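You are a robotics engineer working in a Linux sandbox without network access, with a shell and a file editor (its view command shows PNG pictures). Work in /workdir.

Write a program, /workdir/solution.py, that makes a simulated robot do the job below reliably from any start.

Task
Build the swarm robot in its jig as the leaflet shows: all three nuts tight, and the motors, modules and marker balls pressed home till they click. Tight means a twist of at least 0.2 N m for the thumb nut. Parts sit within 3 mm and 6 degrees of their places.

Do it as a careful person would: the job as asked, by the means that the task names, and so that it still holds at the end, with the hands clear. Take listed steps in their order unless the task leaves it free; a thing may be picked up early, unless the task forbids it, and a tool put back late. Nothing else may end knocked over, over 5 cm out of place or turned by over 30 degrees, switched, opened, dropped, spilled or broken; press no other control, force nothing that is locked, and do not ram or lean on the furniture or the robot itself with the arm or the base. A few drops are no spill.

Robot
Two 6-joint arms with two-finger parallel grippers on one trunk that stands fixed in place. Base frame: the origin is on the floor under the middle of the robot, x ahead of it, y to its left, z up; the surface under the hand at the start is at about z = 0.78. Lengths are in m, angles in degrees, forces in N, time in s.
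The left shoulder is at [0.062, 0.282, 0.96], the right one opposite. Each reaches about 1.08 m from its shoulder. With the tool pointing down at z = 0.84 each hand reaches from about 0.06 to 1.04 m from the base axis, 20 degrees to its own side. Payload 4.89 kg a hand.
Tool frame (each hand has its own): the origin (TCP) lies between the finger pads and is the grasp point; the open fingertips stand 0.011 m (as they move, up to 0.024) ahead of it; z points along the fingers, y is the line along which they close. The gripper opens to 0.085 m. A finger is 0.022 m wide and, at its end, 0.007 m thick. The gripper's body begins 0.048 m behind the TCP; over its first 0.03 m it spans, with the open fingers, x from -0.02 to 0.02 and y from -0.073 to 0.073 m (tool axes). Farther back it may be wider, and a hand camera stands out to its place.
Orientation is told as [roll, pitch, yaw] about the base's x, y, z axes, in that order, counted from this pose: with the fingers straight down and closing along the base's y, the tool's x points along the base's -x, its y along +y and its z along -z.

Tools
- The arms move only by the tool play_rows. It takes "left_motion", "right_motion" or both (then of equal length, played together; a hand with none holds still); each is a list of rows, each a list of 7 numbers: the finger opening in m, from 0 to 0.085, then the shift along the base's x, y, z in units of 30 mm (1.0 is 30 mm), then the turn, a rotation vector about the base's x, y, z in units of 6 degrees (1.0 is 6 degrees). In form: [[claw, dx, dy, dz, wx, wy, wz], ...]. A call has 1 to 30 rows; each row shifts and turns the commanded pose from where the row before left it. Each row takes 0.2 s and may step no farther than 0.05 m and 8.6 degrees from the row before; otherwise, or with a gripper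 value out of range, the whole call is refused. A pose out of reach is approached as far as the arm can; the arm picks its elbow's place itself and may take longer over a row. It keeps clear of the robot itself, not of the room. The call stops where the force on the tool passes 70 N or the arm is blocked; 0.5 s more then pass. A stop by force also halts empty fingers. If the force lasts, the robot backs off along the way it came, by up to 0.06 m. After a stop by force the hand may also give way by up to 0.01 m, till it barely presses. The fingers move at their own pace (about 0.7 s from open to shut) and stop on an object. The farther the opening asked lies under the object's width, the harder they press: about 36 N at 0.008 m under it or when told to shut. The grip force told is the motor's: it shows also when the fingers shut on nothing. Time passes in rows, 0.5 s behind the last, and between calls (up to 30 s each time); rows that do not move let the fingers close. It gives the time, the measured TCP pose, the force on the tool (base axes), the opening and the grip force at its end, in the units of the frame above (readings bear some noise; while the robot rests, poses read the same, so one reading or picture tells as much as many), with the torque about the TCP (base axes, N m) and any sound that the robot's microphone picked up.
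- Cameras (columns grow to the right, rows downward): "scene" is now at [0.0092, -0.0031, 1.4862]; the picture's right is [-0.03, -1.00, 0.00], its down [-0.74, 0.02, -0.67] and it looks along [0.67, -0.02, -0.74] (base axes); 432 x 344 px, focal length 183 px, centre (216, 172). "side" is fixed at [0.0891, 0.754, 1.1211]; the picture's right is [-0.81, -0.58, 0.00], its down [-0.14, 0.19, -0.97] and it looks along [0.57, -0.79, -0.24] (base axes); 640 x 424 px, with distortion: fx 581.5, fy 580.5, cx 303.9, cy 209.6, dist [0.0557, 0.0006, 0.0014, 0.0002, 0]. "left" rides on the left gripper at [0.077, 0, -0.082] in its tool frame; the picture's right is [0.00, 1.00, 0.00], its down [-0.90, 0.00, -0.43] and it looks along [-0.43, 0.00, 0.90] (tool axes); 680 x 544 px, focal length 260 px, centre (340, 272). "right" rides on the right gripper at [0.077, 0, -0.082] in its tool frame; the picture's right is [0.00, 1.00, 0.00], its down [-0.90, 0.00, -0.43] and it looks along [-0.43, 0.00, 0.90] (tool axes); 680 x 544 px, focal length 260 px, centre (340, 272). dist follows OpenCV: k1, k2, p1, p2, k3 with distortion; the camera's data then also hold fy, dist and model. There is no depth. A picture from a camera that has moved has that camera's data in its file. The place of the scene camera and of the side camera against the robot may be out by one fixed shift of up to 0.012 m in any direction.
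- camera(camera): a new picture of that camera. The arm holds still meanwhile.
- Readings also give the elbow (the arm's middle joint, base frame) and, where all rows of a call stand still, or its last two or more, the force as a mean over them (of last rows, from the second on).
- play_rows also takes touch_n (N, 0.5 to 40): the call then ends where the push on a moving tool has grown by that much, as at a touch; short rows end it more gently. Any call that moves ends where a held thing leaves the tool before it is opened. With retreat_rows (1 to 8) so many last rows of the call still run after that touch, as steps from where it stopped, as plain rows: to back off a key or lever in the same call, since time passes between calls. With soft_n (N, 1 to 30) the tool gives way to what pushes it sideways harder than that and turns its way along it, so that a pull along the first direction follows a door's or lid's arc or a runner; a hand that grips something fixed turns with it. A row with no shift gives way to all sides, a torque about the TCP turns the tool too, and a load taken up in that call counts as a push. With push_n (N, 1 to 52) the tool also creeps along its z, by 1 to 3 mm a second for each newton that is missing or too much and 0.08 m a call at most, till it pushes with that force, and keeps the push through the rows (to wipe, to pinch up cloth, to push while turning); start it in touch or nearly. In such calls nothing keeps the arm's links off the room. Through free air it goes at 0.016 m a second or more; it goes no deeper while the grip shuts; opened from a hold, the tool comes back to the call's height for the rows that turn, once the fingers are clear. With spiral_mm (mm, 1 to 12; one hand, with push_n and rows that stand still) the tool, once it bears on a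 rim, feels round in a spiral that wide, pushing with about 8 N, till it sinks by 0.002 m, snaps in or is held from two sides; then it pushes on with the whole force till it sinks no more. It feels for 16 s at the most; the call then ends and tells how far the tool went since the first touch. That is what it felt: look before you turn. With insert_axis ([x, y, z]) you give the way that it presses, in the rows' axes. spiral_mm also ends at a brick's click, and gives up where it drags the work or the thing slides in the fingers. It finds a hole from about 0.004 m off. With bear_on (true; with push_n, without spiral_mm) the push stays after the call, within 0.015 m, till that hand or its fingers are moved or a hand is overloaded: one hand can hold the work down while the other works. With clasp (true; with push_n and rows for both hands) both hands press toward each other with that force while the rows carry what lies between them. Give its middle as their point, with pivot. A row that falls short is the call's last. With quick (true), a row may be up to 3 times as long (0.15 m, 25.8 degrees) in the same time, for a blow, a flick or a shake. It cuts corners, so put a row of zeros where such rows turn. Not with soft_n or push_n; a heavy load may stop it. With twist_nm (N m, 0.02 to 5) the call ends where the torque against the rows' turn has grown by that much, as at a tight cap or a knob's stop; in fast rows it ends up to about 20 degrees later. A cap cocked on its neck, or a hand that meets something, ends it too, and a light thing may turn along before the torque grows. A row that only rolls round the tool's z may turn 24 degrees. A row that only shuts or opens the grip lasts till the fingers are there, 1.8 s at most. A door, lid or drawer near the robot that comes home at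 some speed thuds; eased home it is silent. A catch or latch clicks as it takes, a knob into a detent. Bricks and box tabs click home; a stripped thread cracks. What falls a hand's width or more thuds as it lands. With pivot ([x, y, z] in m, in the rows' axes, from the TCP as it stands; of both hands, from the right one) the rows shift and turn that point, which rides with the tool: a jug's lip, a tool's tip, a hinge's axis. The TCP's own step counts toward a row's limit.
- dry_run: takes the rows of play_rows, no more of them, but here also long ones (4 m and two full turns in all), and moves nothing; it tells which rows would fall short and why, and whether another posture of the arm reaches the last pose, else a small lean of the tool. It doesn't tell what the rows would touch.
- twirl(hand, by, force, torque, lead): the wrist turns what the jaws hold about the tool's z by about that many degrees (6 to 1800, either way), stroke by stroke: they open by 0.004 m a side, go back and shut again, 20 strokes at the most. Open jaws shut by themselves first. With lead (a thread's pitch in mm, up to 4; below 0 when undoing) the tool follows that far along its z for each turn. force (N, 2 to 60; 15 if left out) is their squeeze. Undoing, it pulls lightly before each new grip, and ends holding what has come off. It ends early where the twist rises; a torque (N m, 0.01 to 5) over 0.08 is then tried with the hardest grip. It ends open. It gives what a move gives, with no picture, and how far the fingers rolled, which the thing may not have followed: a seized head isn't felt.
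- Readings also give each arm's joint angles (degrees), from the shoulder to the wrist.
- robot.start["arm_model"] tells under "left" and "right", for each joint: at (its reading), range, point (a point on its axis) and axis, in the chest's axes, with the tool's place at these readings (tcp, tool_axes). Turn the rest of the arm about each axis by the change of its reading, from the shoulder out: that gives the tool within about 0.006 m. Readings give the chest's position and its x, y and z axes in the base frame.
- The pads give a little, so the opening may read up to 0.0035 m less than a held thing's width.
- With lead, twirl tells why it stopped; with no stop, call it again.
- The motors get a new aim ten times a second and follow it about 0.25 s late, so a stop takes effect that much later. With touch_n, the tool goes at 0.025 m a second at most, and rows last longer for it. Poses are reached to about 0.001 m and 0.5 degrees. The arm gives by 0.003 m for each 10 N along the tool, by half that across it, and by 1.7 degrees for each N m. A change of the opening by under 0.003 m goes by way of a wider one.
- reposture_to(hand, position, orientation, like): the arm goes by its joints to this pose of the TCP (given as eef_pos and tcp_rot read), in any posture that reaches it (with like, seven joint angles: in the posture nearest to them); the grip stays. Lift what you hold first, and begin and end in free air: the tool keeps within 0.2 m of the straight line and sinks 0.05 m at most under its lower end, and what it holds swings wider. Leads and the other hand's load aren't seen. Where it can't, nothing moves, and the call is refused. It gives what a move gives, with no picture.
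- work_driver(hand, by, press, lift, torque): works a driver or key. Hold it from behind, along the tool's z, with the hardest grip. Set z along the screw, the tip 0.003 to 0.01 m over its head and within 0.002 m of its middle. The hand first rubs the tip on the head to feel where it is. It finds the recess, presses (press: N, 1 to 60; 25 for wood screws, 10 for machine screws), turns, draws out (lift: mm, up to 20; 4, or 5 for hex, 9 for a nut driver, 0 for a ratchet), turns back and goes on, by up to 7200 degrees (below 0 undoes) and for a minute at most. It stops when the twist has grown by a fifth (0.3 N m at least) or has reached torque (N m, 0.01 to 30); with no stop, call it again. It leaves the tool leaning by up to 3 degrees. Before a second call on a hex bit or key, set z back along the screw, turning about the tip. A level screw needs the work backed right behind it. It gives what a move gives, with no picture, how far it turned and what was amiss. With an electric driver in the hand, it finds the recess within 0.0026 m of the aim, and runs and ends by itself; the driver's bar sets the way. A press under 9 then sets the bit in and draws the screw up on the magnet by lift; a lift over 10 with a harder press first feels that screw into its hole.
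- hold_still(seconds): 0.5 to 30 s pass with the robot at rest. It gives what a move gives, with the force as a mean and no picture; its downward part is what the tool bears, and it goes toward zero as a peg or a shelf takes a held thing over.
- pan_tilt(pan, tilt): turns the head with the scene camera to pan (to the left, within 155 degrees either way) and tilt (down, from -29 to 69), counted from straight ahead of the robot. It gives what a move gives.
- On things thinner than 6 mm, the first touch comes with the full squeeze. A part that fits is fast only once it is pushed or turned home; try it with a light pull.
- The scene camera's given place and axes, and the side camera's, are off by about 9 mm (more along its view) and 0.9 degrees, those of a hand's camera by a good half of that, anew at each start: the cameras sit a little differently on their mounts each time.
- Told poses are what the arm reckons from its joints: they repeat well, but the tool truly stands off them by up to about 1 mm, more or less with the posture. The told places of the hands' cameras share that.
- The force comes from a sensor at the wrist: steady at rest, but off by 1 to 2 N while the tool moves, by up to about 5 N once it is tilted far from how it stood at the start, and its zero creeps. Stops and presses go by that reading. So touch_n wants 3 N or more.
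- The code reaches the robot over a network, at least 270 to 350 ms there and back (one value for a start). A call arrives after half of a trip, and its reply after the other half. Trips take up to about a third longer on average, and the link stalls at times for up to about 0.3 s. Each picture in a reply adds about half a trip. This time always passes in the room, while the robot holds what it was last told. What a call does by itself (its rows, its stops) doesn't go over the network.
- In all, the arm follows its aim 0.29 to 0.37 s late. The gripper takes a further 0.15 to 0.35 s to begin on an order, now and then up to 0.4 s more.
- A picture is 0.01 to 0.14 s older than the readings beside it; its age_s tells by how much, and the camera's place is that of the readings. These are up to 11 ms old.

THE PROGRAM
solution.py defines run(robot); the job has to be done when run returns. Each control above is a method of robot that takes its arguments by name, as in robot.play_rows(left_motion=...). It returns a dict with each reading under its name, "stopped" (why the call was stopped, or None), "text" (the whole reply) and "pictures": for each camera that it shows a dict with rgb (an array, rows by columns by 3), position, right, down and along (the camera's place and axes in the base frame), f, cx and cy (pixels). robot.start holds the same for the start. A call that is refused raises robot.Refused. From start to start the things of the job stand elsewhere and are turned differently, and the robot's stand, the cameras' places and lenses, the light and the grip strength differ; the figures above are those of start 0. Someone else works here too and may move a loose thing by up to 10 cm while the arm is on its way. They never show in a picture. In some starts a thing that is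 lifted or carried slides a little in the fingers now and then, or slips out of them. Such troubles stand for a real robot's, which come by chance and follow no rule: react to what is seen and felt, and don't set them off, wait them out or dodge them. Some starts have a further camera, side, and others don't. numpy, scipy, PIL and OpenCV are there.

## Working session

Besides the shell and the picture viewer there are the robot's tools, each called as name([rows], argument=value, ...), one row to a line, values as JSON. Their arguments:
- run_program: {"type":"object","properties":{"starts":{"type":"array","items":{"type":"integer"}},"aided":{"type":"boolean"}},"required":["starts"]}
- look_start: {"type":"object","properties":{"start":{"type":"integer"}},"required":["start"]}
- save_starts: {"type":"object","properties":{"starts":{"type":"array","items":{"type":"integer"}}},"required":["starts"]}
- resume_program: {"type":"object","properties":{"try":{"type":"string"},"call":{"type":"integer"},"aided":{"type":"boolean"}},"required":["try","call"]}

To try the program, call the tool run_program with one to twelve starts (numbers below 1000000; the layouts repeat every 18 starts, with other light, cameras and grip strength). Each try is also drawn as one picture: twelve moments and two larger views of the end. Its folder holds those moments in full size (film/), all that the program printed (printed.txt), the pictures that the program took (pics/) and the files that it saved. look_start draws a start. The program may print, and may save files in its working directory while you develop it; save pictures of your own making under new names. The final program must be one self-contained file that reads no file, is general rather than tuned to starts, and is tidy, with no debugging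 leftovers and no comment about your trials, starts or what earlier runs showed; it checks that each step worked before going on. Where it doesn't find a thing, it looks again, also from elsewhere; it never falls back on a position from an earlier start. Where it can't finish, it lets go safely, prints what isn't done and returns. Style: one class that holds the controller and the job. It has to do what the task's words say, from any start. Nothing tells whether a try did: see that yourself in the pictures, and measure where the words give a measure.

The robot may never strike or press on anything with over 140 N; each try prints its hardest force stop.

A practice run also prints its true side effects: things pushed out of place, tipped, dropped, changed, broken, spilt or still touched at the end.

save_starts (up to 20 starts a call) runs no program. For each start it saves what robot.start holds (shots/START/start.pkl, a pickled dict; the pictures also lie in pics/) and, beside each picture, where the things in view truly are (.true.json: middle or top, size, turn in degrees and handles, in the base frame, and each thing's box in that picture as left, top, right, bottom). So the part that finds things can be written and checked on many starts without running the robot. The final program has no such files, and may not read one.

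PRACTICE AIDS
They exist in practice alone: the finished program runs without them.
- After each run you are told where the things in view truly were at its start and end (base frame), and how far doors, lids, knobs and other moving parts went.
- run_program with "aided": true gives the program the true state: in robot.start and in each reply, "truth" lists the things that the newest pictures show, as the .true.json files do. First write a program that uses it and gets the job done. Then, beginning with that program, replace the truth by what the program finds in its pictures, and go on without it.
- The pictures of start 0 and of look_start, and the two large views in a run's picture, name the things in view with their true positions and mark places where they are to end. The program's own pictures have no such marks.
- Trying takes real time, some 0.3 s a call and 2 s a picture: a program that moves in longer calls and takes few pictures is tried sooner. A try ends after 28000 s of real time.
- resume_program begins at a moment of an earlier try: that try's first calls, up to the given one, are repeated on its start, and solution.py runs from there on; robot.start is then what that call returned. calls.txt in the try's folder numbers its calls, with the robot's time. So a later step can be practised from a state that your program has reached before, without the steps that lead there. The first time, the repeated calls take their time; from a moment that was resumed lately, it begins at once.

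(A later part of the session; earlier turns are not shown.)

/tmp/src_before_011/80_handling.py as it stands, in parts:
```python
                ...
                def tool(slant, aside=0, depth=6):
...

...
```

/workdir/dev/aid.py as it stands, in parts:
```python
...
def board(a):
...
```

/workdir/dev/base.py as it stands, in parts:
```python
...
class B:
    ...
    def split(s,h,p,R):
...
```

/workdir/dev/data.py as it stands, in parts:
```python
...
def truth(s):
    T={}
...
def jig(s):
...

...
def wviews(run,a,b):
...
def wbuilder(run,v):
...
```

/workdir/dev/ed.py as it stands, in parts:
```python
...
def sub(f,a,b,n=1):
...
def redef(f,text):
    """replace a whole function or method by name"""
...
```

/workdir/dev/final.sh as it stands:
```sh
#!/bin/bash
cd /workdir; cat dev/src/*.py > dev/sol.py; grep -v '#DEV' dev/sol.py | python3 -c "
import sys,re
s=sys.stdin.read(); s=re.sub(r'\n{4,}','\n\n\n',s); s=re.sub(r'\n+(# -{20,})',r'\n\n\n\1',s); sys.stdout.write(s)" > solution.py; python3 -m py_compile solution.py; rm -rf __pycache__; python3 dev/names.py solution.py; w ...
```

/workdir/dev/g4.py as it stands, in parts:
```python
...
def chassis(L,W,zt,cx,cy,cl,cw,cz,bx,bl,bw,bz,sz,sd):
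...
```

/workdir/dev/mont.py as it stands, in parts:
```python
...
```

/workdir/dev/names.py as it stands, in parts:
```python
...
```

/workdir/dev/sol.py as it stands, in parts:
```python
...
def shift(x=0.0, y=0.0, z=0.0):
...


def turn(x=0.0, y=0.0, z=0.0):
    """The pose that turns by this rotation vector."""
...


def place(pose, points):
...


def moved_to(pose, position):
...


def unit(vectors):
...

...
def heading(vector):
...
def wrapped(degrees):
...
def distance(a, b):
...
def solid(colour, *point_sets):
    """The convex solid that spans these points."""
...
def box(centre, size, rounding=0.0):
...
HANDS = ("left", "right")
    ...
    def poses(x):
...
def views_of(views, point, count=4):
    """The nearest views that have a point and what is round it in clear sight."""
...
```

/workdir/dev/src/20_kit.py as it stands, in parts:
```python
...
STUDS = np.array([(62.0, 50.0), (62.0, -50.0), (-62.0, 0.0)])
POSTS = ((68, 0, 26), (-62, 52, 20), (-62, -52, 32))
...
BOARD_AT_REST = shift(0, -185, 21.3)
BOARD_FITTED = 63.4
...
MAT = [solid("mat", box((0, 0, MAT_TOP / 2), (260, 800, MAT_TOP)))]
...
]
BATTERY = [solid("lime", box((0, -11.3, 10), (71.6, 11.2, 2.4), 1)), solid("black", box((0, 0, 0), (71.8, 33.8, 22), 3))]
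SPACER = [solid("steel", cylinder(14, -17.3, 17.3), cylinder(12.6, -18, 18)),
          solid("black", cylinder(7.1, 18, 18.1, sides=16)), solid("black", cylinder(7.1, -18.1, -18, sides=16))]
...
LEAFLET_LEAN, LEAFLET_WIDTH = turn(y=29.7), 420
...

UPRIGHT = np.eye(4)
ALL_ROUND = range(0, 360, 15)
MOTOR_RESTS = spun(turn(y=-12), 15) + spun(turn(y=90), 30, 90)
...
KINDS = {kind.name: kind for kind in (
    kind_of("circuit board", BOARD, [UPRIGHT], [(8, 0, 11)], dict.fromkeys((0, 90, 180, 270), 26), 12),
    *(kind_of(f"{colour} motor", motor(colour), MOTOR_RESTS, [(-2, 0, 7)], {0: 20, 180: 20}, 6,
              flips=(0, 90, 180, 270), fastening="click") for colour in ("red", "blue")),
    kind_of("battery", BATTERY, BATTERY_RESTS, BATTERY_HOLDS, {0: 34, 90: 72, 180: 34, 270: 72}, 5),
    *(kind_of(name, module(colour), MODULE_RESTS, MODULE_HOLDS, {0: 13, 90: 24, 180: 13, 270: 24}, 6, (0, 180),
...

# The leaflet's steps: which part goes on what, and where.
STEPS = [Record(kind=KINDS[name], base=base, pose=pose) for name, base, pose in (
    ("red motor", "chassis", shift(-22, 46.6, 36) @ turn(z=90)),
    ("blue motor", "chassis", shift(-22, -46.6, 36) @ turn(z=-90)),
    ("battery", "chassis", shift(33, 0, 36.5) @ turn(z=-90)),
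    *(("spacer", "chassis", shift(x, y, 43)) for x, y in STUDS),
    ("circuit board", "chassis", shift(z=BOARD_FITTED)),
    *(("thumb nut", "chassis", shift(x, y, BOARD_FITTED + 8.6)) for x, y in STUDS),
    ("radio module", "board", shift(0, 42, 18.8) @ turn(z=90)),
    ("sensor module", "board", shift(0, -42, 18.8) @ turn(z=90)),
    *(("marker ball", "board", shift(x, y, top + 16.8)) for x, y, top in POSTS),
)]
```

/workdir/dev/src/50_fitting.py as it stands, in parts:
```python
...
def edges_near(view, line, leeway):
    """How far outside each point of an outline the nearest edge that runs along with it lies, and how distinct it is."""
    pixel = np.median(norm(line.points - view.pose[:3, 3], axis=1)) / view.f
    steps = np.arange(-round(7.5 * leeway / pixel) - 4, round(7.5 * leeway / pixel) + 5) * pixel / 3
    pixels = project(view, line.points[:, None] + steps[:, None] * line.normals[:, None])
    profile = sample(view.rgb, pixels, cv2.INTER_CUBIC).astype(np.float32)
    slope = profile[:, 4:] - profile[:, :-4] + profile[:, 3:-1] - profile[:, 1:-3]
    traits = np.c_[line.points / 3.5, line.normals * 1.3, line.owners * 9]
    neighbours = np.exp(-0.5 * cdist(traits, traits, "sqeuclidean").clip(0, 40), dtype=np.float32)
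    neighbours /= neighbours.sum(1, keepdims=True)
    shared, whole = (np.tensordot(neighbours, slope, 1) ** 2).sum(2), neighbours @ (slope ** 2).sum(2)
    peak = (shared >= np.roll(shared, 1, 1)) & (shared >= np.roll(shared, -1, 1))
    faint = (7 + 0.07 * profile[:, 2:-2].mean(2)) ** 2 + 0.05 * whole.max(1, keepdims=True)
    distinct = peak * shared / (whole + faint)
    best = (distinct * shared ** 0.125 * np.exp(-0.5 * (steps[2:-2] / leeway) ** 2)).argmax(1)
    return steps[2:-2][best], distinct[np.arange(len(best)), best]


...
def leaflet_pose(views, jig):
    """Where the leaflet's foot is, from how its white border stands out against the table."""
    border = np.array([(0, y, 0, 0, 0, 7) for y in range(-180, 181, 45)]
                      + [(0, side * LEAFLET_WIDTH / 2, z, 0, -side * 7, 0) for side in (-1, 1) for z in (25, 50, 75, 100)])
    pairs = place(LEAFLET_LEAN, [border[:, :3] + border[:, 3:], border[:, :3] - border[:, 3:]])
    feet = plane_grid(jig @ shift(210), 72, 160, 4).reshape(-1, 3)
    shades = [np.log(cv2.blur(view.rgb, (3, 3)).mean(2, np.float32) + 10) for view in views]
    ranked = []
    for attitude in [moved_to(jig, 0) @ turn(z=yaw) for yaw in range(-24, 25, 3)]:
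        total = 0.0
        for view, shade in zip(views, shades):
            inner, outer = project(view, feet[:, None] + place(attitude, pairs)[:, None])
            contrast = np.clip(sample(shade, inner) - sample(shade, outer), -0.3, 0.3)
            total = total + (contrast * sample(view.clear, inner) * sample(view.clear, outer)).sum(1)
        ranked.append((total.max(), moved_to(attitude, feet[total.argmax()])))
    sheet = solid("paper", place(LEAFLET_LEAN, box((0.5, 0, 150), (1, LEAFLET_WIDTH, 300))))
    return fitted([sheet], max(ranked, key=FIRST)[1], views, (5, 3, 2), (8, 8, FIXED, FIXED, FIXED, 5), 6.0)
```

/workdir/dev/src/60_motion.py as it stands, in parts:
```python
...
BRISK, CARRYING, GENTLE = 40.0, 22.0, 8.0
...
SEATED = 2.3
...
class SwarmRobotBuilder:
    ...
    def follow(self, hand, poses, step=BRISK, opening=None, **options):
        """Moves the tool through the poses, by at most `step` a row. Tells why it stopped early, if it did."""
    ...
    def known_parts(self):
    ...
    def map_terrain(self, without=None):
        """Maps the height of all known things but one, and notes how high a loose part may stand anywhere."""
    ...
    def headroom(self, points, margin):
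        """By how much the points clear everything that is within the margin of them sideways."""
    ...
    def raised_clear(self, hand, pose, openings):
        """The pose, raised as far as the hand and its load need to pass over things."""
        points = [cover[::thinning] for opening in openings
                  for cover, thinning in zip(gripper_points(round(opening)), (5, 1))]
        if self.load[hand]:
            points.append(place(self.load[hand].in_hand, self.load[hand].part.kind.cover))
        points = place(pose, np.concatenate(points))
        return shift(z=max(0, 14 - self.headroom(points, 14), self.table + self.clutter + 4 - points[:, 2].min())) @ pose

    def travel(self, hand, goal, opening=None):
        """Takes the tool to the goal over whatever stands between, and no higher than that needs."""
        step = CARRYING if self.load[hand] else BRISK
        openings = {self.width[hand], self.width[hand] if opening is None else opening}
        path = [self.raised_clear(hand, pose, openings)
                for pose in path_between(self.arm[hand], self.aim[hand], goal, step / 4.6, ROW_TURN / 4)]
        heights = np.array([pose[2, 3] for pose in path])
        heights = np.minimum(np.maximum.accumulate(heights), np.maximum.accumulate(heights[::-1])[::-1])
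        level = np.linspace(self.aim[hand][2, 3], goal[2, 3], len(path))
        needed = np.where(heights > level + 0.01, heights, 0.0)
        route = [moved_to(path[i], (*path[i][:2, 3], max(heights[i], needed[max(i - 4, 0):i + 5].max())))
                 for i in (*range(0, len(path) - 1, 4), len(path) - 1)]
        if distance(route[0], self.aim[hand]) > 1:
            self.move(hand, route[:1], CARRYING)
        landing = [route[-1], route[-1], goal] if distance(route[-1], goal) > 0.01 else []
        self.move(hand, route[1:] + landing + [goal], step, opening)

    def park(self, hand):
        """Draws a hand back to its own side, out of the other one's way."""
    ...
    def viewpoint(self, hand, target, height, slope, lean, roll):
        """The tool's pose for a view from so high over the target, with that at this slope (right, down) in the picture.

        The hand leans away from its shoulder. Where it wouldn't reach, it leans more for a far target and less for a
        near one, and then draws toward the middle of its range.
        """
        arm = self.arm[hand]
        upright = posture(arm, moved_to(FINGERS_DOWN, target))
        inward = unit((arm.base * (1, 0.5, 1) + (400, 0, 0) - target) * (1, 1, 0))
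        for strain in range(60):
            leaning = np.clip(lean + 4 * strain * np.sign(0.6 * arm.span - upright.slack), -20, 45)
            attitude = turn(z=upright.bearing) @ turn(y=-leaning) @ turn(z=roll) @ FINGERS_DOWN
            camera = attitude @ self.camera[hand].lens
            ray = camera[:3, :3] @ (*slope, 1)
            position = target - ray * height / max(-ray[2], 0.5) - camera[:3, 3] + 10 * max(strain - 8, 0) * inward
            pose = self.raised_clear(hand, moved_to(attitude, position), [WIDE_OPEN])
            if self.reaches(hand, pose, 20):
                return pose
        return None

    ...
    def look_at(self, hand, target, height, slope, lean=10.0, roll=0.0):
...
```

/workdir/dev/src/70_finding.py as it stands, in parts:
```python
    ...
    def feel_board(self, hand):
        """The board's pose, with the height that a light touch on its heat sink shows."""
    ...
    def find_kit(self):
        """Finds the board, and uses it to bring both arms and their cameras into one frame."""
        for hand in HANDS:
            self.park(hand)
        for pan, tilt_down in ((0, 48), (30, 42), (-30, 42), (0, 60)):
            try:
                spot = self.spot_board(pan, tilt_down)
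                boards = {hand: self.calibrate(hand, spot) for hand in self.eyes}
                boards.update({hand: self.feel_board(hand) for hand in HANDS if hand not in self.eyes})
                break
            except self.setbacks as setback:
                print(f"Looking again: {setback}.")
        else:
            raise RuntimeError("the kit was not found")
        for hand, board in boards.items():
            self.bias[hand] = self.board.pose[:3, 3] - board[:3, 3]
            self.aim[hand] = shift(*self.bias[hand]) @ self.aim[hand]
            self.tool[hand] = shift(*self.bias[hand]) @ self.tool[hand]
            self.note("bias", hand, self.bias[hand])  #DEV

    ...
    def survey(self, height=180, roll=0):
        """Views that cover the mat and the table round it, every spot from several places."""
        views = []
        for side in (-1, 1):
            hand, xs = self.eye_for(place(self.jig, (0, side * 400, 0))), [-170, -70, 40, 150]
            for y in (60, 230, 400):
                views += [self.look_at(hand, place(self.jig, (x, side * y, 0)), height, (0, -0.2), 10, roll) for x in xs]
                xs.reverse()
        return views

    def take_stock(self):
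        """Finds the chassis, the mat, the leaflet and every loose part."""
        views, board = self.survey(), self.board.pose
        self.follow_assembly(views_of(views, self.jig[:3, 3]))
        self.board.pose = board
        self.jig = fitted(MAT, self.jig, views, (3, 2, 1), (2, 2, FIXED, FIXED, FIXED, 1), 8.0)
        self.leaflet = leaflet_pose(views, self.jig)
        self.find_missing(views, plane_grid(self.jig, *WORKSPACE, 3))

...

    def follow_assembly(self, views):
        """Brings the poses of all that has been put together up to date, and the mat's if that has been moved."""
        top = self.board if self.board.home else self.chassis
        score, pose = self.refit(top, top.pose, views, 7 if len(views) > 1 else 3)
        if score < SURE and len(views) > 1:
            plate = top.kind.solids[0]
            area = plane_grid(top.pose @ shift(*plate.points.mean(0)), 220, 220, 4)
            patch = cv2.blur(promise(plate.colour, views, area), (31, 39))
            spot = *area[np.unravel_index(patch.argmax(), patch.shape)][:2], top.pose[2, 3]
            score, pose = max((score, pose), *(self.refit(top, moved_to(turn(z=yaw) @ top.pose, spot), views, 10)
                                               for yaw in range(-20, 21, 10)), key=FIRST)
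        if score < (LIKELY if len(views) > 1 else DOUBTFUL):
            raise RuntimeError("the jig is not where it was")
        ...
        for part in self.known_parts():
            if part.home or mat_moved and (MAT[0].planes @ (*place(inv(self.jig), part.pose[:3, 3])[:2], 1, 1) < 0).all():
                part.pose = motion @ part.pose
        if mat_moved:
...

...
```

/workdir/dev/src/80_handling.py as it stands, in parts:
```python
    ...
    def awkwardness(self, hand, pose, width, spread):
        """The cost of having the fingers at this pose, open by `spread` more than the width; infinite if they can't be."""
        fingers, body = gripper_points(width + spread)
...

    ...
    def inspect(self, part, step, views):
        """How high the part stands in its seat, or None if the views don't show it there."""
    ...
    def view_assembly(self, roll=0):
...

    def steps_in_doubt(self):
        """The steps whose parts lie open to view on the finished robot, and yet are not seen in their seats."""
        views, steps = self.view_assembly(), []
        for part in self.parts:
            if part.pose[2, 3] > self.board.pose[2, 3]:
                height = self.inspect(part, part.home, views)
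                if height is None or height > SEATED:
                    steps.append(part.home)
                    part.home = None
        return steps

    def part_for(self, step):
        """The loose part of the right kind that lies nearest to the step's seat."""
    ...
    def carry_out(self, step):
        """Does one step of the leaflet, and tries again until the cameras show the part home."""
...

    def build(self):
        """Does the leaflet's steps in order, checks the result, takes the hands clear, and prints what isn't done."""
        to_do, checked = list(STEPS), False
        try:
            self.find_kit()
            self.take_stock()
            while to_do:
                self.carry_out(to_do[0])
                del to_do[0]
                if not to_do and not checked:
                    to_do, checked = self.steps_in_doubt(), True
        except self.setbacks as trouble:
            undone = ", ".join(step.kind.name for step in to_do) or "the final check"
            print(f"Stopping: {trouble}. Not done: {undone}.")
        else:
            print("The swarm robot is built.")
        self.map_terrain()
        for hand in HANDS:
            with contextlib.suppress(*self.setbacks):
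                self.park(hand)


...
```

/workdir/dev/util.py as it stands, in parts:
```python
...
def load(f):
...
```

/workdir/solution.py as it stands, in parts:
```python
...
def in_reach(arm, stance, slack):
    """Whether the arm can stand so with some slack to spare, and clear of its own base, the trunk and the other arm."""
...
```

```bash
cd /workdir/dev && python3 - <<'E'
from ed import *
sub('20_kit.py','''BATTERY = [solid("lime", box((0, -11.3, 10), (71.6, 11.2, 2.4), 1)), solid(''','''BATTERY = [solid("lime", box((0, -11.3, 10), (71.6, 11.2, 2.4), 1)),
           solid(''')
sub('50_fitting.py','How far outside each point of an outline the nearest edge that runs along with it lies, and how distinct it is.','How far outside each point of an outline the nearest parallel edge lies, and how distinct it is.')
sub('50_fitting.py','''    border = np.array([(0, y, 0, 0, 0, 7) for y in range(-180, 181, 45)]
                      + [(0, side * LEAFLET_WIDTH / 2, z, 0, -side * 7, 0) for side in (-1, 1) for z in (25, 50, 75, 100)])
''','''    sides = [(0, side * LEAFLET_WIDTH / 2, z, 0, -side * 7, 0) for side in (-1, 1) for z in (25, 50, 75, 100)]
    border = np.array(sides + [(0, y, 0, 0, 0, 7) for y in range(-180, 181, 45)])
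''')
sub('60_motion.py','''        return shift(z=max(0, 14 - self.headroom(points, 14), self.table + self.clutter + 4 - points[:, 2].min())) @ pose
''','''        over_known, over_stray = self.headroom(points, 14), points[:, 2].min() - self.table - self.clutter
        return shift(z=max(0, 14 - over_known, 4 - over_stray)) @ pose
''')
sub('60_motion.py',"The tool's pose for a view from so high over the target, with that at this slope (right, down) in the picture.","The tool's pose for a view from so high over the target, which it shows at this slope (right, down).")
sub('70_finding.py','''                views += [self.look_at(hand, place(self.jig, (x, side * y, 0)), height, (0, -0.2), 10, roll) for x in xs]
''','''                targets = place(self.jig, [(x, side * y, 0) for x in xs])
                views += [self.look_at(hand, target, height, (0, -0.2), 10, roll) for target in targets]
''')
sub('70_finding.py','''            if part.home or mat_moved and (MAT[0].planes @ (*place(inv(self.jig), part.pose[:3, 3])[:2], 1, 1) < 0).all():
''','''            on_mat = (np.abs(place(inv(self.jig), part.pose[:3, 3])) < MAT[0].points.max(0))[:2].all()
            if part.home or mat_moved and on_mat:
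''')
sub('80_handling.py',"The cost of having the fingers at this pose, open by `spread` more than the width; infinite if they can't be.","The cost of having the fingers here, open by `spread` more than the width; infinite if they can't be.")
E
./final.sh
```

```text
long: []
1541 solution.py
```

run_program(starts=[199,201,208,210,211,214,215,204])

```text
start 199: the program ran to its end; ended at 1656 s after 600 calls; force stops 0; side effects: none; picture: runs/021_start199/film.png
truly, at the start (base frame, m): battery pack middle [0.66, 0.389, 0.791], turned -133.0 degrees; spacer middle [0.572, 0.231, 0.798], turned 132.0 degrees; spacer middle [0.83, -0.18, 0.807], turned -1.0 degrees; spacer middle [0.74, 0.357, 0.798], turned -123.0 degrees; circuit board middle [0.73, -0.255, 0.82], turned -90.0 degrees; gear motor middle [0.822, 0.259, 0.805], turned -38.0 degrees; gear motor middle [0.651, -0.425, 0.809], turned 148.0 degrees; thumb nut middle [0.744, 0.252, 0.796], turned -45.0 degrees; thumb nut middle [0.706, 0.091, 0.796], turned 88.0 degrees; thumb nut middle [0.587, 0.314, 0.787], turned 3.0 degrees; radio module middle [0.654, 0.075, 0.803], turned 105.0 degrees; sensor module middle [0.575, -0.291, 0.794], turned 65.0 degrees; marker ball middle [0.609, -0.252, 0.802], turned 122.0 degrees; marker ball middle [0.577, -0.177, 0.793], turned 111.0 degrees; marker ball middle [0.731, -0.413, 0.802], turned -4.0 degrees; robot chassis middle [0.73, -0.07, 0.823], turned -90.0 degrees
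truly, at the end (base frame, m): battery pack middle [0.762, -0.071, 0.817], turned -90.0 degrees; spacer middle [0.791, -0.121, 0.823], turned 80.0 degrees; spacer middle [0.792, -0.021, 0.823], turned 1.0 degrees; spacer middle [0.668, -0.07, 0.823], turned -165.0 degrees; circuit board middle [0.729, -0.07, 0.862], turned -90.0 degrees; gear motor middle [0.708, -0.023, 0.816], turned -90.0 degrees; gear motor middle [0.707, -0.117, 0.816], turned -90.0 degrees; thumb nut middle [0.791, -0.121, 0.85], turned -42.0 degrees; thumb nut middle [0.792, -0.021, 0.85], turned 13.0 degrees; thumb nut middle [0.667, -0.07, 0.85], turned -71.0 degrees; radio module middle [0.729, -0.028, 0.859], turned 90.0 degrees; sensor module middle [0.729, -0.112, 0.859], turned 90.0 degrees; marker ball middle [0.667, -0.018, 0.877], turned 143.0 degrees; marker ball middle [0.797, -0.07, 0.883], turned 121.0 degrees; marker ball middle [0.667, -0.122, 0.889], turned 16.0 degrees
The swarm robot is built.

start 201: the program ran to its end; ended at 1447 s after 506 calls; force stops 0; side effects: none; picture: runs/021_start201/film.png
truly, at the start (base frame, m): battery pack middle [0.539, 0.346, 0.797], turned 27.0 degrees; spacer middle [0.707, 0.222, 0.807], turned -112.0 degrees; spacer middle [0.486, -0.067, 0.798], turned 151.0 degrees; spacer middle [0.508, 0.041, 0.807], turned -91.0 degrees; circuit board middle [0.63, -0.255, 0.82], turned -90.0 degrees; gear motor middle [0.515, 0.19, 0.801], turned 23.0 degrees; gear motor middle [0.679, -0.38, 0.805], turned 76.0 degrees; thumb nut middle [0.712, 0.266, 0.796], turned -40.0 degrees; thumb nut middle [0.748, -0.134, 0.796], turned -154.0 degrees; thumb nut middle [0.617, 0.233, 0.796], turned 24.0 degrees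; radio module middle [0.555, 0.064, 0.803], turned 32.0 degrees; sensor module middle [0.504, -0.289, 0.803], turned 14.0 degrees; marker ball middle [0.475, -0.347, 0.793], turned 87.0 degrees; marker ball middle [0.756, -0.211, 0.802], turned -134.0 degrees; marker ball middle [0.478, -0.147, 0.793], turned 168.0 degrees; robot chassis middle [0.63, -0.07, 0.823], turned -90.0 degrees
truly, at the end (base frame, m): battery pack middle [0.663, -0.07, 0.817], turned -90.0 degrees; spacer middle [0.569, -0.071, 0.823], turned -129.0 degrees; spacer middle [0.692, -0.12, 0.823], turned 116.0 degrees; spacer middle [0.693, -0.02, 0.823], turned -103.0 degrees; circuit board middle [0.631, -0.07, 0.862], turned -90.0 degrees; gear motor middle [0.609, -0.023, 0.816], turned -90.0 degrees; gear motor middle [0.609, -0.117, 0.816], turned -90.0 degrees; thumb nut middle [0.569, -0.07, 0.85], turned -134.0 degrees; thumb nut middle [0.693, -0.02, 0.85], turned -168.0 degrees; thumb nut middle [0.693, -0.12, 0.85], turned -35.0 degrees; radio module middle [0.63, -0.029, 0.859], turned 90.0 degrees; sensor module middle [0.631, -0.112, 0.859], turned 90.0 degrees; marker ball middle [0.569, -0.122, 0.889], turned 100.0 degrees; marker ball middle [0.699, -0.07, 0.883], turned -123.0 degrees; marker ball middle [0.568, -0.018, 0.877], turned -158.0 degrees
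The swarm robot is built.

start 208: the program ran to its end; ended at 1449 s after 510 calls; force stops 0; side effects: none; picture: runs/021_start208/film.png
truly, at the start (base frame, m): battery pack middle [0.703, 0.409, 0.8], turned 63.0 degrees; spacer middle [0.626, 0.12, 0.807], turned -31.0 degrees; spacer middle [0.55, 0.391, 0.807], turned 31.0 degrees; spacer middle [0.473, 0.194, 0.807], turned 83.0 degrees; circuit board middle [0.58, -0.155, 0.82], turned -90.0 degrees; gear motor middle [0.444, 0.317, 0.801], turned -57.0 degrees; gear motor middle [0.613, -0.426, 0.796], turned -30.0 degrees; thumb nut middle [0.629, 0.415, 0.796], turned 146.0 degrees; thumb nut middle [0.699, 0.097, 0.796], turned 75.0 degrees; thumb nut middle [0.632, 0.163, 0.796], turned -83.0 degrees; radio module middle [0.454, 0.16, 0.803], turned -141.0 degrees; sensor module middle [0.546, -0.403, 0.794], turned 68.0 degrees; marker ball middle [0.604, -0.354, 0.802], turned -122.0 degrees; marker ball middle [0.416, -0.305, 0.793], turned -179.0 degrees; marker ball middle [0.705, -0.434, 0.793], turned -107.0 degrees; robot chassis middle [0.58, 0.03, 0.823], turned -90.0 degrees
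truly, at the end (base frame, m): battery pack middle [0.613, 0.03, 0.817], turned -90.0 degrees; spacer middle [0.642, 0.079, 0.823], turned 18.0 degrees; spacer middle [0.519, 0.03, 0.823], turned -14.0 degrees; spacer middle [0.642, -0.021, 0.823], turned 11.0 degrees; circuit board middle [0.58, 0.029, 0.862], turned -90.0 degrees; gear motor middle [0.558, 0.077, 0.816], turned -90.0 degrees; gear motor middle [0.558, -0.017, 0.816], turned -90.0 degrees; thumb nut middle [0.518, 0.03, 0.85], turned 39.0 degrees; thumb nut middle [0.642, 0.079, 0.85], turned -21.0 degrees; thumb nut middle [0.642, -0.021, 0.85], turned -121.0 degrees; radio module middle [0.581, 0.071, 0.859], turned 90.0 degrees; sensor module middle [0.58, -0.013, 0.859], turned 90.0 degrees; marker ball middle [0.648, 0.029, 0.883], turned -96.0 degrees; marker ball middle [0.519, 0.081, 0.877], turned -153.0 degrees; marker ball middle [0.518, -0.023, 0.889], turned -68.0 degrees
The swarm robot is built.

start 210: the program ran to its end; ended at 1550 s after 536 calls; force stops 0; side effects: none; picture: runs/021_start210/film.png
truly, at the start (base frame, m): battery pack middle [0.493, 0.116, 0.799], turned 117.0 degrees; spacer middle [0.49, 0.352, 0.798], turned 115.0 degrees; spacer middle [0.679, 0.361, 0.807], turned -149.0 degrees; spacer middle [0.529, -0.109, 0.807], turned -36.0 degrees; circuit board middle [0.63, -0.205, 0.82], turned -90.0 degrees; gear motor middle [0.665, 0.25, 0.805], turned 0.0 degrees; gear motor middle [0.492, -0.357, 0.801], turned -4.0 degrees; thumb nut middle [0.573, 0.1, 0.796], turned 120.0 degrees; thumb nut middle [0.531, 0.269, 0.796], turned 107.0 degrees; thumb nut middle [0.561, 0.393, 0.792], turned -174.0 degrees; radio module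 middle [0.742, 0.067, 0.803], turned 82.0 degrees; sensor module middle [0.514, -0.3, 0.803], turned -117.0 degrees; marker ball middle [0.684, -0.452, 0.793], turned 149.0 degrees; marker ball middle [0.496, -0.455, 0.793], turned -15.0 degrees; marker ball middle [0.586, -0.352, 0.802], turned -124.0 degrees; robot chassis middle [0.63, -0.02, 0.823], turned -90.0 degrees
truly, at the end (base frame, m): battery pack middle [0.66, -0.019, 0.817], turned -90.0 degrees; spacer middle [0.566, -0.019, 0.823], turned 76.0 degrees; spacer middle [0.69, -0.069, 0.823], turned 167.0 degrees; spacer middle [0.691, 0.031, 0.823], turned -26.0 degrees; circuit board middle [0.629, -0.019, 0.862], turned -91.0 degrees; gear motor middle [0.607, 0.028, 0.816], turned -90.0 degrees; gear motor middle [0.606, -0.066, 0.816], turned -90.0 degrees; thumb nut middle [0.691, 0.031, 0.85], turned 99.0 degrees; thumb nut middle [0.69, -0.069, 0.85], turned 17.0 degrees; thumb nut middle [0.567, -0.019, 0.85], turned -164.0 degrees; radio module middle [0.629, 0.023, 0.859], turned 89.0 degrees; sensor module middle [0.628, -0.06, 0.859], turned -91.0 degrees; marker ball middle [0.566, -0.07, 0.889], turned -169.0 degrees; marker ball middle [0.567, 0.034, 0.877], turned 38.0 degrees; marker ball middle [0.697, -0.019, 0.883], turned -92.0 degrees
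The swarm robot is built.

start 211: the program ran to its end; ended at 1495 s after 512 calls; force stops 0; side effects: none; picture: runs/021_start211/film.png
truly, at the start (base frame, m): battery pack middle [0.691, 0.533, 0.791], turned -14.0 degrees; spacer middle [0.598, 0.525, 0.798], turned 129.0 degrees; spacer middle [0.465, 0.093, 0.807], turned 61.0 degrees; spacer middle [0.431, -0.017, 0.798], turned 65.0 degrees; circuit board middle [0.58, -0.105, 0.82], turned -90.0 degrees; gear motor middle [0.618, 0.342, 0.805], turned 89.0 degrees; gear motor middle [0.504, -0.361, 0.796], turned -69.0 degrees; thumb nut middle [0.621, 0.451, 0.796], turned -139.0 degrees; thumb nut middle [0.518, 0.228, 0.796], turned 11.0 degrees; thumb nut middle [0.551, 0.297, 0.796], turned 176.0 degrees; radio module middle [0.674, 0.22, 0.803], turned 41.0 degrees; sensor module middle [0.457, -0.284, 0.803], turned -113.0 degrees; marker ball middle [0.47, -0.01, 0.802], turned 26.0 degrees; marker ball middle [0.663, -0.211, 0.802], turned 101.0 degrees; marker ball middle [0.686, -0.17, 0.802], turned 127.0 degrees; robot chassis middle [0.58, 0.08, 0.823], turned -90.0 degrees
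truly, at the end (base frame, m): battery pack middle [0.612, 0.08, 0.817], turned -91.0 degrees; spacer middle [0.519, 0.08, 0.823], turned 80.0 degrees; spacer middle [0.643, 0.13, 0.823], turned 103.0 degrees; spacer middle [0.643, 0.03, 0.823], turned 65.0 degrees; circuit board middle [0.58, 0.08, 0.862], turned -90.0 degrees; gear motor middle [0.558, 0.127, 0.816], turned -90.0 degrees; gear motor middle [0.559, 0.033, 0.816], turned -90.0 degrees; thumb nut middle [0.518, 0.08, 0.85], turned 115.0 degrees; thumb nut middle [0.642, 0.13, 0.85], turned -90.0 degrees; thumb nut middle [0.643, 0.03, 0.85], turned 83.0 degrees; radio module middle [0.58, 0.122, 0.859], turned -90.0 degrees; sensor module middle [0.58, 0.038, 0.859], turned -90.0 degrees; marker ball middle [0.648, 0.08, 0.883], turned -5.0 degrees; marker ball middle [0.518, 0.028, 0.889], turned 130.0 degrees; marker ball middle [0.518, 0.132, 0.877], turned 160.0 degrees
The swarm robot is built.

start 214: the program ran to its end; ended at 1593 s after 596 calls; force stops 0; side effects: none; picture: runs/021_start214/film.png
truly, at the start (base frame, m): battery pack middle [0.626, 0.175, 0.8], turned 40.0 degrees; spacer middle [0.569, 0.353, 0.787], turned 4.0 degrees; spacer middle [0.424, 0.058, 0.798], turned -48.0 degrees; spacer middle [0.59, 0.394, 0.787], turned 160.0 degrees; circuit board middle [0.58, -0.255, 0.82], turned -90.0 degrees; gear motor middle [0.514, 0.344, 0.801], turned -95.0 degrees; gear motor middle [0.514, -0.52, 0.796], turned -166.0 degrees; thumb nut middle [0.436, 0.114, 0.787], turned 180.0 degrees; thumb nut middle [0.483, 0.236, 0.796], turned -125.0 degrees; thumb nut middle [0.696, -0.019, 0.796], turned -49.0 degrees; radio module middle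 [0.451, 0.158, 0.803], turned -93.0 degrees; sensor module middle [0.652, -0.492, 0.794], turned 4.0 degrees; marker ball middle [0.55, -0.434, 0.802], turned -123.0 degrees; marker ball middle [0.423, -0.296, 0.793], turned -22.0 degrees; marker ball middle [0.425, -0.144, 0.793], turned 34.0 degrees; robot chassis middle [0.58, -0.07, 0.823], turned -90.0 degrees
truly, at the end (base frame, m): battery pack middle [0.612, -0.07, 0.817], turned -90.0 degrees; spacer middle [0.641, -0.12, 0.823], turned -44.0 degrees; spacer middle [0.642, -0.02, 0.823], turned -53.0 degrees; spacer middle [0.518, -0.07, 0.823], turned -146.0 degrees; circuit board middle [0.58, -0.07, 0.862], turned -90.0 degrees; gear motor middle [0.558, -0.023, 0.816], turned -90.0 degrees; gear motor middle [0.558, -0.117, 0.816], turned -90.0 degrees; thumb nut middle [0.642, -0.12, 0.85], turned 78.0 degrees; thumb nut middle [0.518, -0.07, 0.85], turned 156.0 degrees; thumb nut middle [0.642, -0.02, 0.85], turned -47.0 degrees; radio module middle [0.58, -0.027, 0.859], turned -91.0 degrees; sensor module middle [0.58, -0.112, 0.859], turned 90.0 degrees; marker ball middle [0.518, -0.121, 0.889], turned -85.0 degrees; marker ball middle [0.518, -0.017, 0.877], turned 7.0 degrees; marker ball middle [0.648, -0.07, 0.883], turned 42.0 degrees
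Trying the spacer again: it slipped out of the fingers.
The swarm robot is built.

start 215: the program ran to its end; ended at 1587 s after 538 calls; force stops 0; side effects: none; picture: runs/021_start215/film.png
truly, at the start (base frame, m): battery pack middle [0.82, 0.44, 0.797], turned 5.0 degrees; spacer middle [0.583, 0.02, 0.798], turned -80.0 degrees; spacer middle [0.83, 0.319, 0.807], turned 101.0 degrees; spacer middle [0.607, -0.122, 0.807], turned -165.0 degrees; circuit board middle [0.73, -0.155, 0.82], turned -90.0 degrees; gear motor middle [0.654, 0.269, 0.805], turned 79.0 degrees; gear motor middle [0.6, -0.342, 0.801], turned -178.0 degrees; thumb nut middle [0.63, 0.415, 0.796], turned 90.0 degrees; thumb nut middle [0.84, 0.097, 0.796], turned 120.0 degrees; thumb nut middle [0.686, 0.143, 0.796], turned 31.0 degrees; radio module middle [0.813, 0.386, 0.803], turned -162.0 degrees; sensor module middle [0.637, -0.425, 0.794], turned -74.0 degrees; marker ball middle [0.572, -0.265, 0.793], turned 149.0 degrees; marker ball middle [0.572, -0.056, 0.793], turned -125.0 degrees; marker ball middle [0.61, -0.073, 0.802], turned 0.0 degrees; robot chassis middle [0.73, 0.03, 0.823], turned -90.0 degrees
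truly, at the end (base frame, m): battery pack middle [0.762, 0.03, 0.817], turned -90.0 degrees; spacer middle [0.792, 0.079, 0.823], turned -36.0 degrees; spacer middle [0.668, 0.03, 0.823], turned 88.0 degrees; spacer middle [0.792, -0.021, 0.823], turned 159.0 degrees; circuit board middle [0.73, 0.03, 0.862], turned -90.0 degrees; gear motor middle [0.708, 0.077, 0.816], turned -90.0 degrees; gear motor middle [0.708, -0.017, 0.816], turned -90.0 degrees; thumb nut middle [0.668, 0.03, 0.85], turned -22.0 degrees; thumb nut middle [0.792, 0.08, 0.85], turned 61.0 degrees; thumb nut middle [0.792, -0.02, 0.85], turned 18.0 degrees; radio module middle [0.73, 0.072, 0.859], turned 90.0 degrees; sensor module middle [0.73, -0.013, 0.859], turned 90.0 degrees; marker ball middle [0.668, -0.022, 0.889], turned 169.0 degrees; marker ball middle [0.668, 0.082, 0.877], turned -112.0 degrees; marker ball middle [0.798, 0.03, 0.883], turned -20.0 degrees
Trying the battery again: it is no longer where it was.
The swarm robot is built.

start 204: the program ran to its end; ended at 1420 s after 512 calls; force stops 0; side effects: none; picture: runs/021_start204/film.png
truly, at the start (base frame, m): battery pack middle [0.612, 0.2, 0.8], turned -119.0 degrees; spacer middle [0.751, 0.161, 0.807], turned 8.0 degrees; spacer middle [0.604, -0.068, 0.807], turned -147.0 degrees; spacer middle [0.64, 0.415, 0.807], turned 150.0 degrees; circuit board middle [0.63, -0.155, 0.82], turned -90.0 degrees; gear motor middle [0.717, 0.382, 0.805], turned 145.0 degrees; gear motor middle [0.701, -0.38, 0.801], turned 24.0 degrees; thumb nut middle [0.52, 0.266, 0.796], turned 146.0 degrees; thumb nut middle [0.47, 0.007, 0.787], turned -122.0 degrees; thumb nut middle [0.742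, 0.005, 0.796], turned -168.0 degrees; radio module middle [0.67, 0.136, 0.803], turned 180.0 degrees; sensor module middle [0.542, -0.365, 0.803], turned -84.0 degrees; marker ball middle [0.525, -0.086, 0.802], turned 129.0 degrees; marker ball middle [0.609, -0.306, 0.802], turned -95.0 degrees; marker ball middle [0.476, -0.063, 0.793], turned -8.0 degrees; robot chassis middle [0.63, 0.03, 0.823], turned -90.0 degrees
truly, at the end (base frame, m): battery pack middle [0.662, 0.03, 0.817], turned -90.0 degrees; spacer middle [0.692, 0.079, 0.823], turned 37.0 degrees; spacer middle [0.692, -0.021, 0.823], turned -112.0 degrees; spacer middle [0.568, 0.03, 0.823], turned 104.0 degrees; circuit board middle [0.631, 0.029, 0.862], turned -90.0 degrees; gear motor middle [0.608, 0.077, 0.816], turned -90.0 degrees; gear motor middle [0.608, -0.017, 0.816], turned -90.0 degrees; thumb nut middle [0.568, 0.03, 0.85], turned 53.0 degrees; thumb nut middle [0.692, -0.02, 0.85], turned -120.0 degrees; thumb nut middle [0.692, 0.08, 0.85], turned 94.0 degrees; radio module middle [0.631, 0.071, 0.859], turned -90.0 degrees; sensor module middle [0.631, -0.012, 0.859], turned 90.0 degrees; marker ball middle [0.699, 0.029, 0.883], turned 132.0 degrees; marker ball middle [0.569, -0.022, 0.889], turned -62.0 degrees; marker ball middle [0.569, 0.082, 0.877], turned -9.0 degrees
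The swarm robot is built.
```

```bash
cd /workdir && mkdir -p dev/good && cp solution.py dev/good/sol_021.py && cp -r dev/src dev/good/src_021
ls runs/021_start214 runs/021_start214/film; grep -i "force\|hard" runs/021_start214/printed.txt | head -3; grep twirl runs/021_start214/calls.txt | cut -c1-250 | head -4
```

```text
runs/021_start214:
calls.txt
film
film.png
pics
printed.txt
solution.py

runs/021_start214/film:
00_0s.png
01_34s.png
02_86s.png
03_130s.png
04_208s.png
05_293s.png
06_459s.png
07_643s.png
08_877s.png
09_1082s.png
10_1408s.png
11_1593s.png
364 767.4 s twirl
365 832.5 s twirl
366 869.8 s twirl
413 1019.2 s twirl
```

View /workdir/runs/021_start214/film.png

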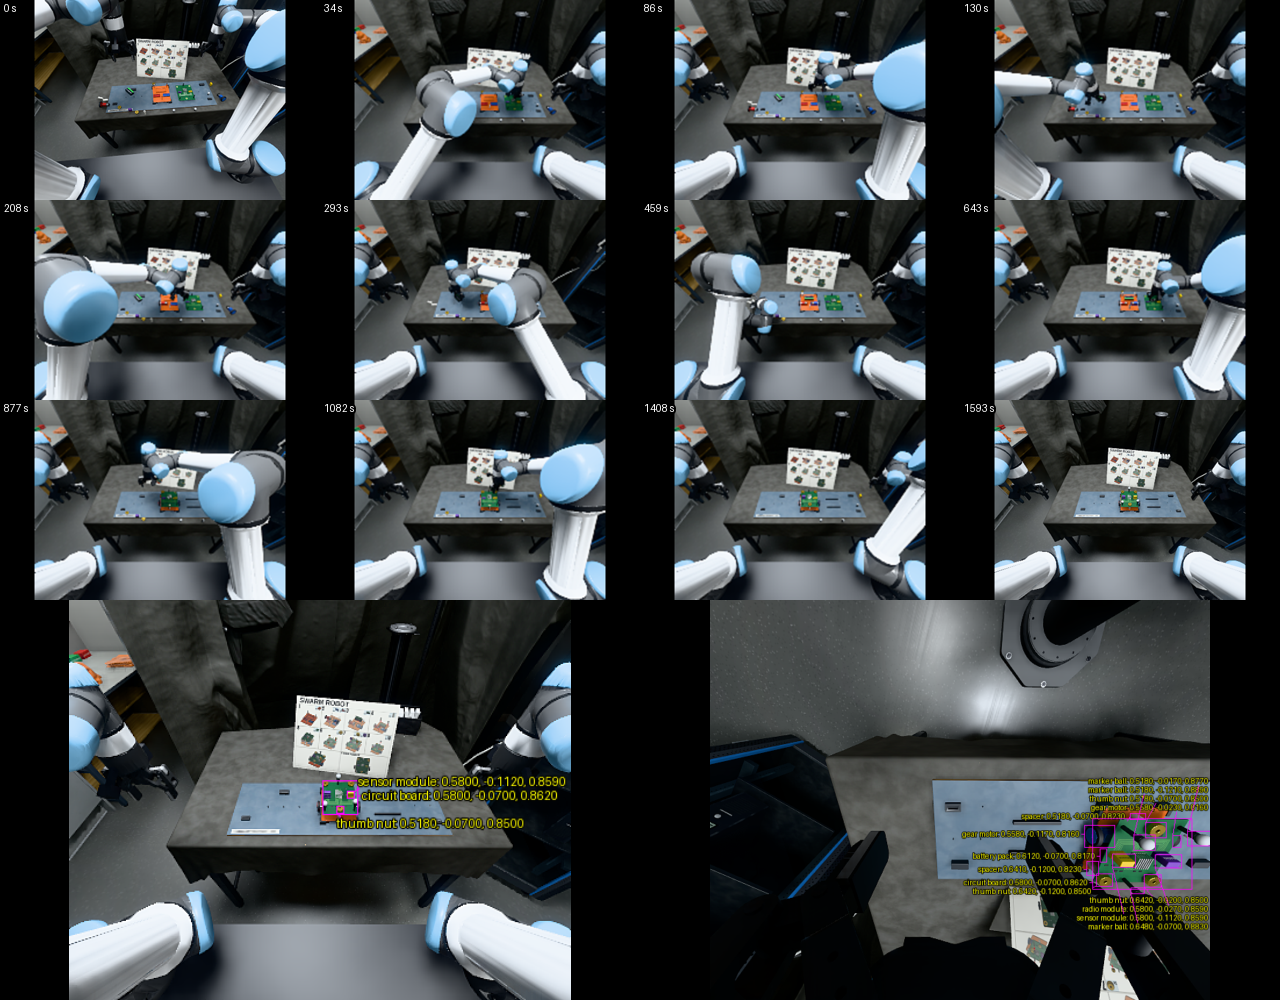

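```bash
cd /workdir/dev && export OMP_NUM_THREADS=1 OPENBLAS_NUM_THREADS=1 && cat > t31.py <<'E'
from data import *
for d in sorted(sum((glob.glob(f'/workdir/runs/{r}_*') for r in sys.argv[1:]),[])):
    lay=int(d.split('start')[1])%18; first=[(t['name'],np.array(t['centre'])*1000,t['yaw']) for t in truth(lay)]
    grips=[int(l.split()[0]) for l in open(d+'/log.txt') if l[:1].isdigit() and (' gripped' in l or 'finger met' in l)]
    known=list(first); last=0; out=[]
    for f in sorted(glob.glob(d+'/w_*.pkl')):
        p=pickle.load(open(f,'rb')); n=int(f[-8:-4])
        for t in p['truth'] or []:
            if 'centre' not in t: continue
            c=np.array(t['centre'])*1000; same=[k for k in known if k[0]==t['name']]
            if not same: known.append((t['name'],c,t.get('yaw'))); continue
            k=min(same,key=lambda k:norm(k[1]-c))
            if norm(k[1]-c)>6:
                known.append((t['name'],c,t['yaw']))
                if not any(n-16<g<=n for g in grips): out.append('%d %s %s dyaw %d hand %d'%(n,t['name'],(c-k[1]).round(),wrapped(t['yaw']-k[2]),norm(p['tool'][:3,3]-k[1])))
    print(os.path.basename(d),out[:4])
E
python3 t31.py 012 019
```

```text
012_start0 ['141 gear motor [  2.   0. -13.] dyaw 0 hand 135']
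012_start1 ['235 spacer [ -1.   1. -10.] dyaw 0 hand 136']
012_start11 []
012_start14 []
012_start15 []
012_start20 ['325 thumb nut [-23.  48.   0.] dyaw -4 hand 46', '372 thumb nut [ 1. -1. -9.] dyaw 0 hand 179']
012_start4 []
012_start5 ['108 gear motor [  1.   0. -14.] dyaw 0 hand 176']
012_start7 ['116 gear motor [ -1.   0. -14.] dyaw 0 hand 184']
012_start8 []
019_start1 []
019_start124 []
019_start126 []
019_start132 ['40 marker ball [24. 18.  0.] dyaw -1 hand 121', '136 gear motor [15. 27.  0.] dyaw 4 hand 230']
019_start137 []
019_start147 ['303 circuit board [ -1. -18.  -5.] dyaw 1 hand 145', '400 circuit board [23. -5. -3.] dyaw -9 hand 85', '408 circuit board [ 0. -6. -1.] dyaw -3 hand 154']
019_start38 []
019_start45 []
019_start46 ['189 gear motor [ 74. -61.   4.] dyaw 57 hand 321']
019_start53 ['160 gear motor [16.  1.  0.] dyaw -86 hand 215']
```

```bash
cd /workdir/dev && export OMP_NUM_THREADS=1 OPENBLAS_NUM_THREADS=1 && python3 - <<'E'
from ed import *
redef('60_motion.py','''
    def move(self, hand, poses, step=BRISK, opening=None, **options):
        """Follows poses through what should be free air. The arm may cut a corner, as long as it arrives."""
        stopped = self.follow(hand, poses, step, opening, **options)
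        if stopped and (stopped != "out of reach" or distance(self.tool[hand], poses[-1]) > 3):
            raise RuntimeError(f"the {hand} arm was stopped ({stopped})")
''')
sub('60_motion.py','''        landing = [route[-1], route[-1], goal] if distance(route[-1], goal) > 0.01 else []
        self.move(hand, route[1:] + landing + [goal], step, opening)
''','''        self.move(hand, route[1:] + route[-1:], step, opening)
        if distance(route[-1], goal) > 0.3:
            self.move(hand, [goal, goal], 5.0, touch_n=7)
''')
sub('60_motion.py','Takes the tool to the goal over whatever stands between, and no higher than that needs.','Takes the tool over whatever stands between, no higher than that needs, and gently down to the goal.')
redef('70_finding.py','''
    def assume_kit(self, jig):
        """Lays the kit out level, with the board at its rest and the leaflet right behind the mat."""
        self.jig = moved_to(turn(z=heading(jig[:3, 0])), jig[:3, 3])
        self.table, self.leaflet = self.jig[2, 3], self.jig @ shift(140, -50)
        self.chassis.pose, self.board.pose = self.jig, self.jig @ BOARD_AT_REST
        self.map_terrain()
''')
redef('70_finding.py','''
    def assume_kit(self, board, jig=None):
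        """Notes the board. Until they have been seen, the jig is taken to be beside it and the leaflet right behind."""
        self.jig = moved_to(turn(z=heading(board[:3, 0])), board[:3, 3]) @ inv(BOARD_AT_REST) if jig is None else jig
        self.table, self.leaflet = self.jig[2, 3], self.jig @ shift(140, -50)
        self.chassis.pose, self.board.pose = self.jig, board
        self.map_terrain()
''')
sub('70_finding.py','''                boards.update({hand: self.feel_board(hand) for hand in HANDS if hand not in self.eyes})
                break
''','''                boards.update({hand: self.feel_board(hand) for hand in HANDS if hand not in self.eyes})
                if distance(*boards.values()) > 4:
                    raise RuntimeError("the board has been moved")
                break
''')
sub('70_finding.py','''        views, board = self.survey(), self.board.pose
        self.follow_assembly(views_of(views, self.jig[:3, 3]))
        self.board.pose = board
''','''        board = self.board.pose
        self.view_assembly()
        self.assume_kit(board, self.chassis.pose)
        views = self.survey()
''')
redef('80_handling.py','''
    def steps_in_doubt(self):
        """The steps that have been done and whose parts lie open to view, and yet are not seen in their seats."""
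        views, steps = self.view_assembly(), []
        for part in self.parts:
            if part.home and part.pose[2, 3] > self.top_deck().pose[2, 3]:
                height = self.inspect(part, part.home, views)
                if height is None or height > SEATED:
                    steps.append(part.home)
                    part.home = None
        return steps
''')
sub('70_finding.py','''        top = self.board if self.board.home else self.chassis
''','''        top = self.top_deck()
''')
sub('70_finding.py','''    def follow_assembly(''','''    def top_deck(self):
        return self.board if self.board.home else self.chassis

    def follow_assembly(''')
redef('80_handling.py','''
    def build(self):
        """Does the leaflet's steps in order, checks each deck, takes the hands clear, and prints what isn't done."""
        try:
            self.find_kit()
            self.take_stock()
            for deck in (LOWER_DECK, UPPER_DECK):
                for step in deck:
                    self.carry_out(step)
                for step in self.steps_in_doubt():
                    self.carry_out(step)
        except self.setbacks as trouble:
            undone = [step.kind.name for step in STEPS if all(part.home is not step for part in self.parts)]
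            print(f"Stopping: {trouble}. Not done: {', '.join(undone) or 'the final check'}.")
        else:
            print("The swarm robot is built.")
        self.map_terrain()
        for hand in HANDS:
            with contextlib.suppress(*self.setbacks):
                self.park(hand)
''')
s=open('src/20_kit.py').read(); i=s.index("# The leaflet's steps")
s=s[:i]+'''# The leaflet's steps: which part goes on what, and where.
LOWER_DECK = [
    step_of("red motor", "chassis", shift(-22, 46.6, 36) @ turn(z=90)),
    step_of("blue motor", "chassis", shift(-22, -46.6, 36) @ turn(z=-90)),
    step_of("battery", "chassis", shift(33, 0, 36.5) @ turn(z=-90)),
    *(step_of("spacer", "chassis", shift(x, y, 43)) for x, y in STUDS),
]
UPPER_DECK = [
    step_of("circuit board", "chassis", shift(z=BOARD_FITTED)),
    *(step_of("thumb nut", "chassis", shift(x, y, BOARD_FITTED + 8.6)) for x, y in STUDS),
    step_of("radio module", "board", shift(0, 42, 18.8) @ turn(z=90)),
    step_of("sensor module", "board", shift(0, -42, 18.8) @ turn(z=90)),
    *(step_of("marker ball", "board", shift(x, y, top + 16.8)) for x, y, top in POSTS),
]
STEPS = LOWER_DECK + UPPER_DECK
'''
s=s.replace('''UPRIGHT = np.eye(4)
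''','''def step_of(name, base, pose):
    return Record(kind=KINDS[name], base=base, pose=pose)


UPRIGHT = np.eye(4)
''')
open('src/20_kit.py','w').write(s)
E
./build.sh; cat > t32.py <<'E'
from data import *
rng=np.random.default_rng(0)
for run,ns in (('019_start137',(284,289)),('019_start46',(574,579)),('019_start126',(109,114)),('019_start38',(131,137))):
    V=wviews(run,*ns); res=[]
    for k in range(12):
        B=wbuilder(run,V[0]); true=B.chassis.pose.copy(); d=rng.uniform(8,100)*unit(rng.normal(size=2)); dz=-rng.uniform(0,9.3)*(run[-2:] in('26','38'))
        M=true@shift(*d,dz)@turn(z=rng.normal(0,6))@inv(true); B.jig=M@B.jig; B.table+=dz
        for p in B.known_parts(): p.pose=M@p.pose
        try: B.follow_assembly(V); res.append('%d,%d:%.1f'%(norm(d),dz,distance(B.chassis.pose,true)))
        except RuntimeError: res.append('%d,%d:FAIL'%(norm(d),dz))
    print(run,len(V),res)
E
python3 t32.py
```

```text
019_start137 3 ['66,0:0.3', '91,0:0.4', '83,0:0.7', '24,0:0.3', '10,0:0.4', '43,0:0.4', '71,0:0.4', '36,0:0.4', '60,0:0.4', '89,0:0.3', '80,0:0.5', '21,0:0.4']
019_start46 3 ['45,0:0.2', '69,0:0.2', '65,0:0.2', '99,0:0.2', '56,0:0.2', '93,0:0.2', '9,0:0.2', '97,0:0.2', '81,0:0.2', '93,0:0.2', '74,0:0.2', '14,0:0.2']
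019_start126 3 ['96,-2:0.6', '28,-5:1.8', '59,-7:4.3', '96,-5:1.9', '21,0:0.5', '46,-3:0.8', '68,-8:FAIL', '87,-3:1.4', '97,-2:0.6', '89,-9:FAIL', '24,-6:2.5', '93,-2:0.6']
019_start38 3 ['69,-3:0.6', '59,-4:1.2', '16,0:0.3', '98,-1:0.2', '25,-8:FAIL', '53,-3:0.6', '74,-8:FAIL', '91,-1:0.3', '14,-4:1.2', '69,-4:0.9', '80,-1:0.3', '52,-8:FAIL']
```

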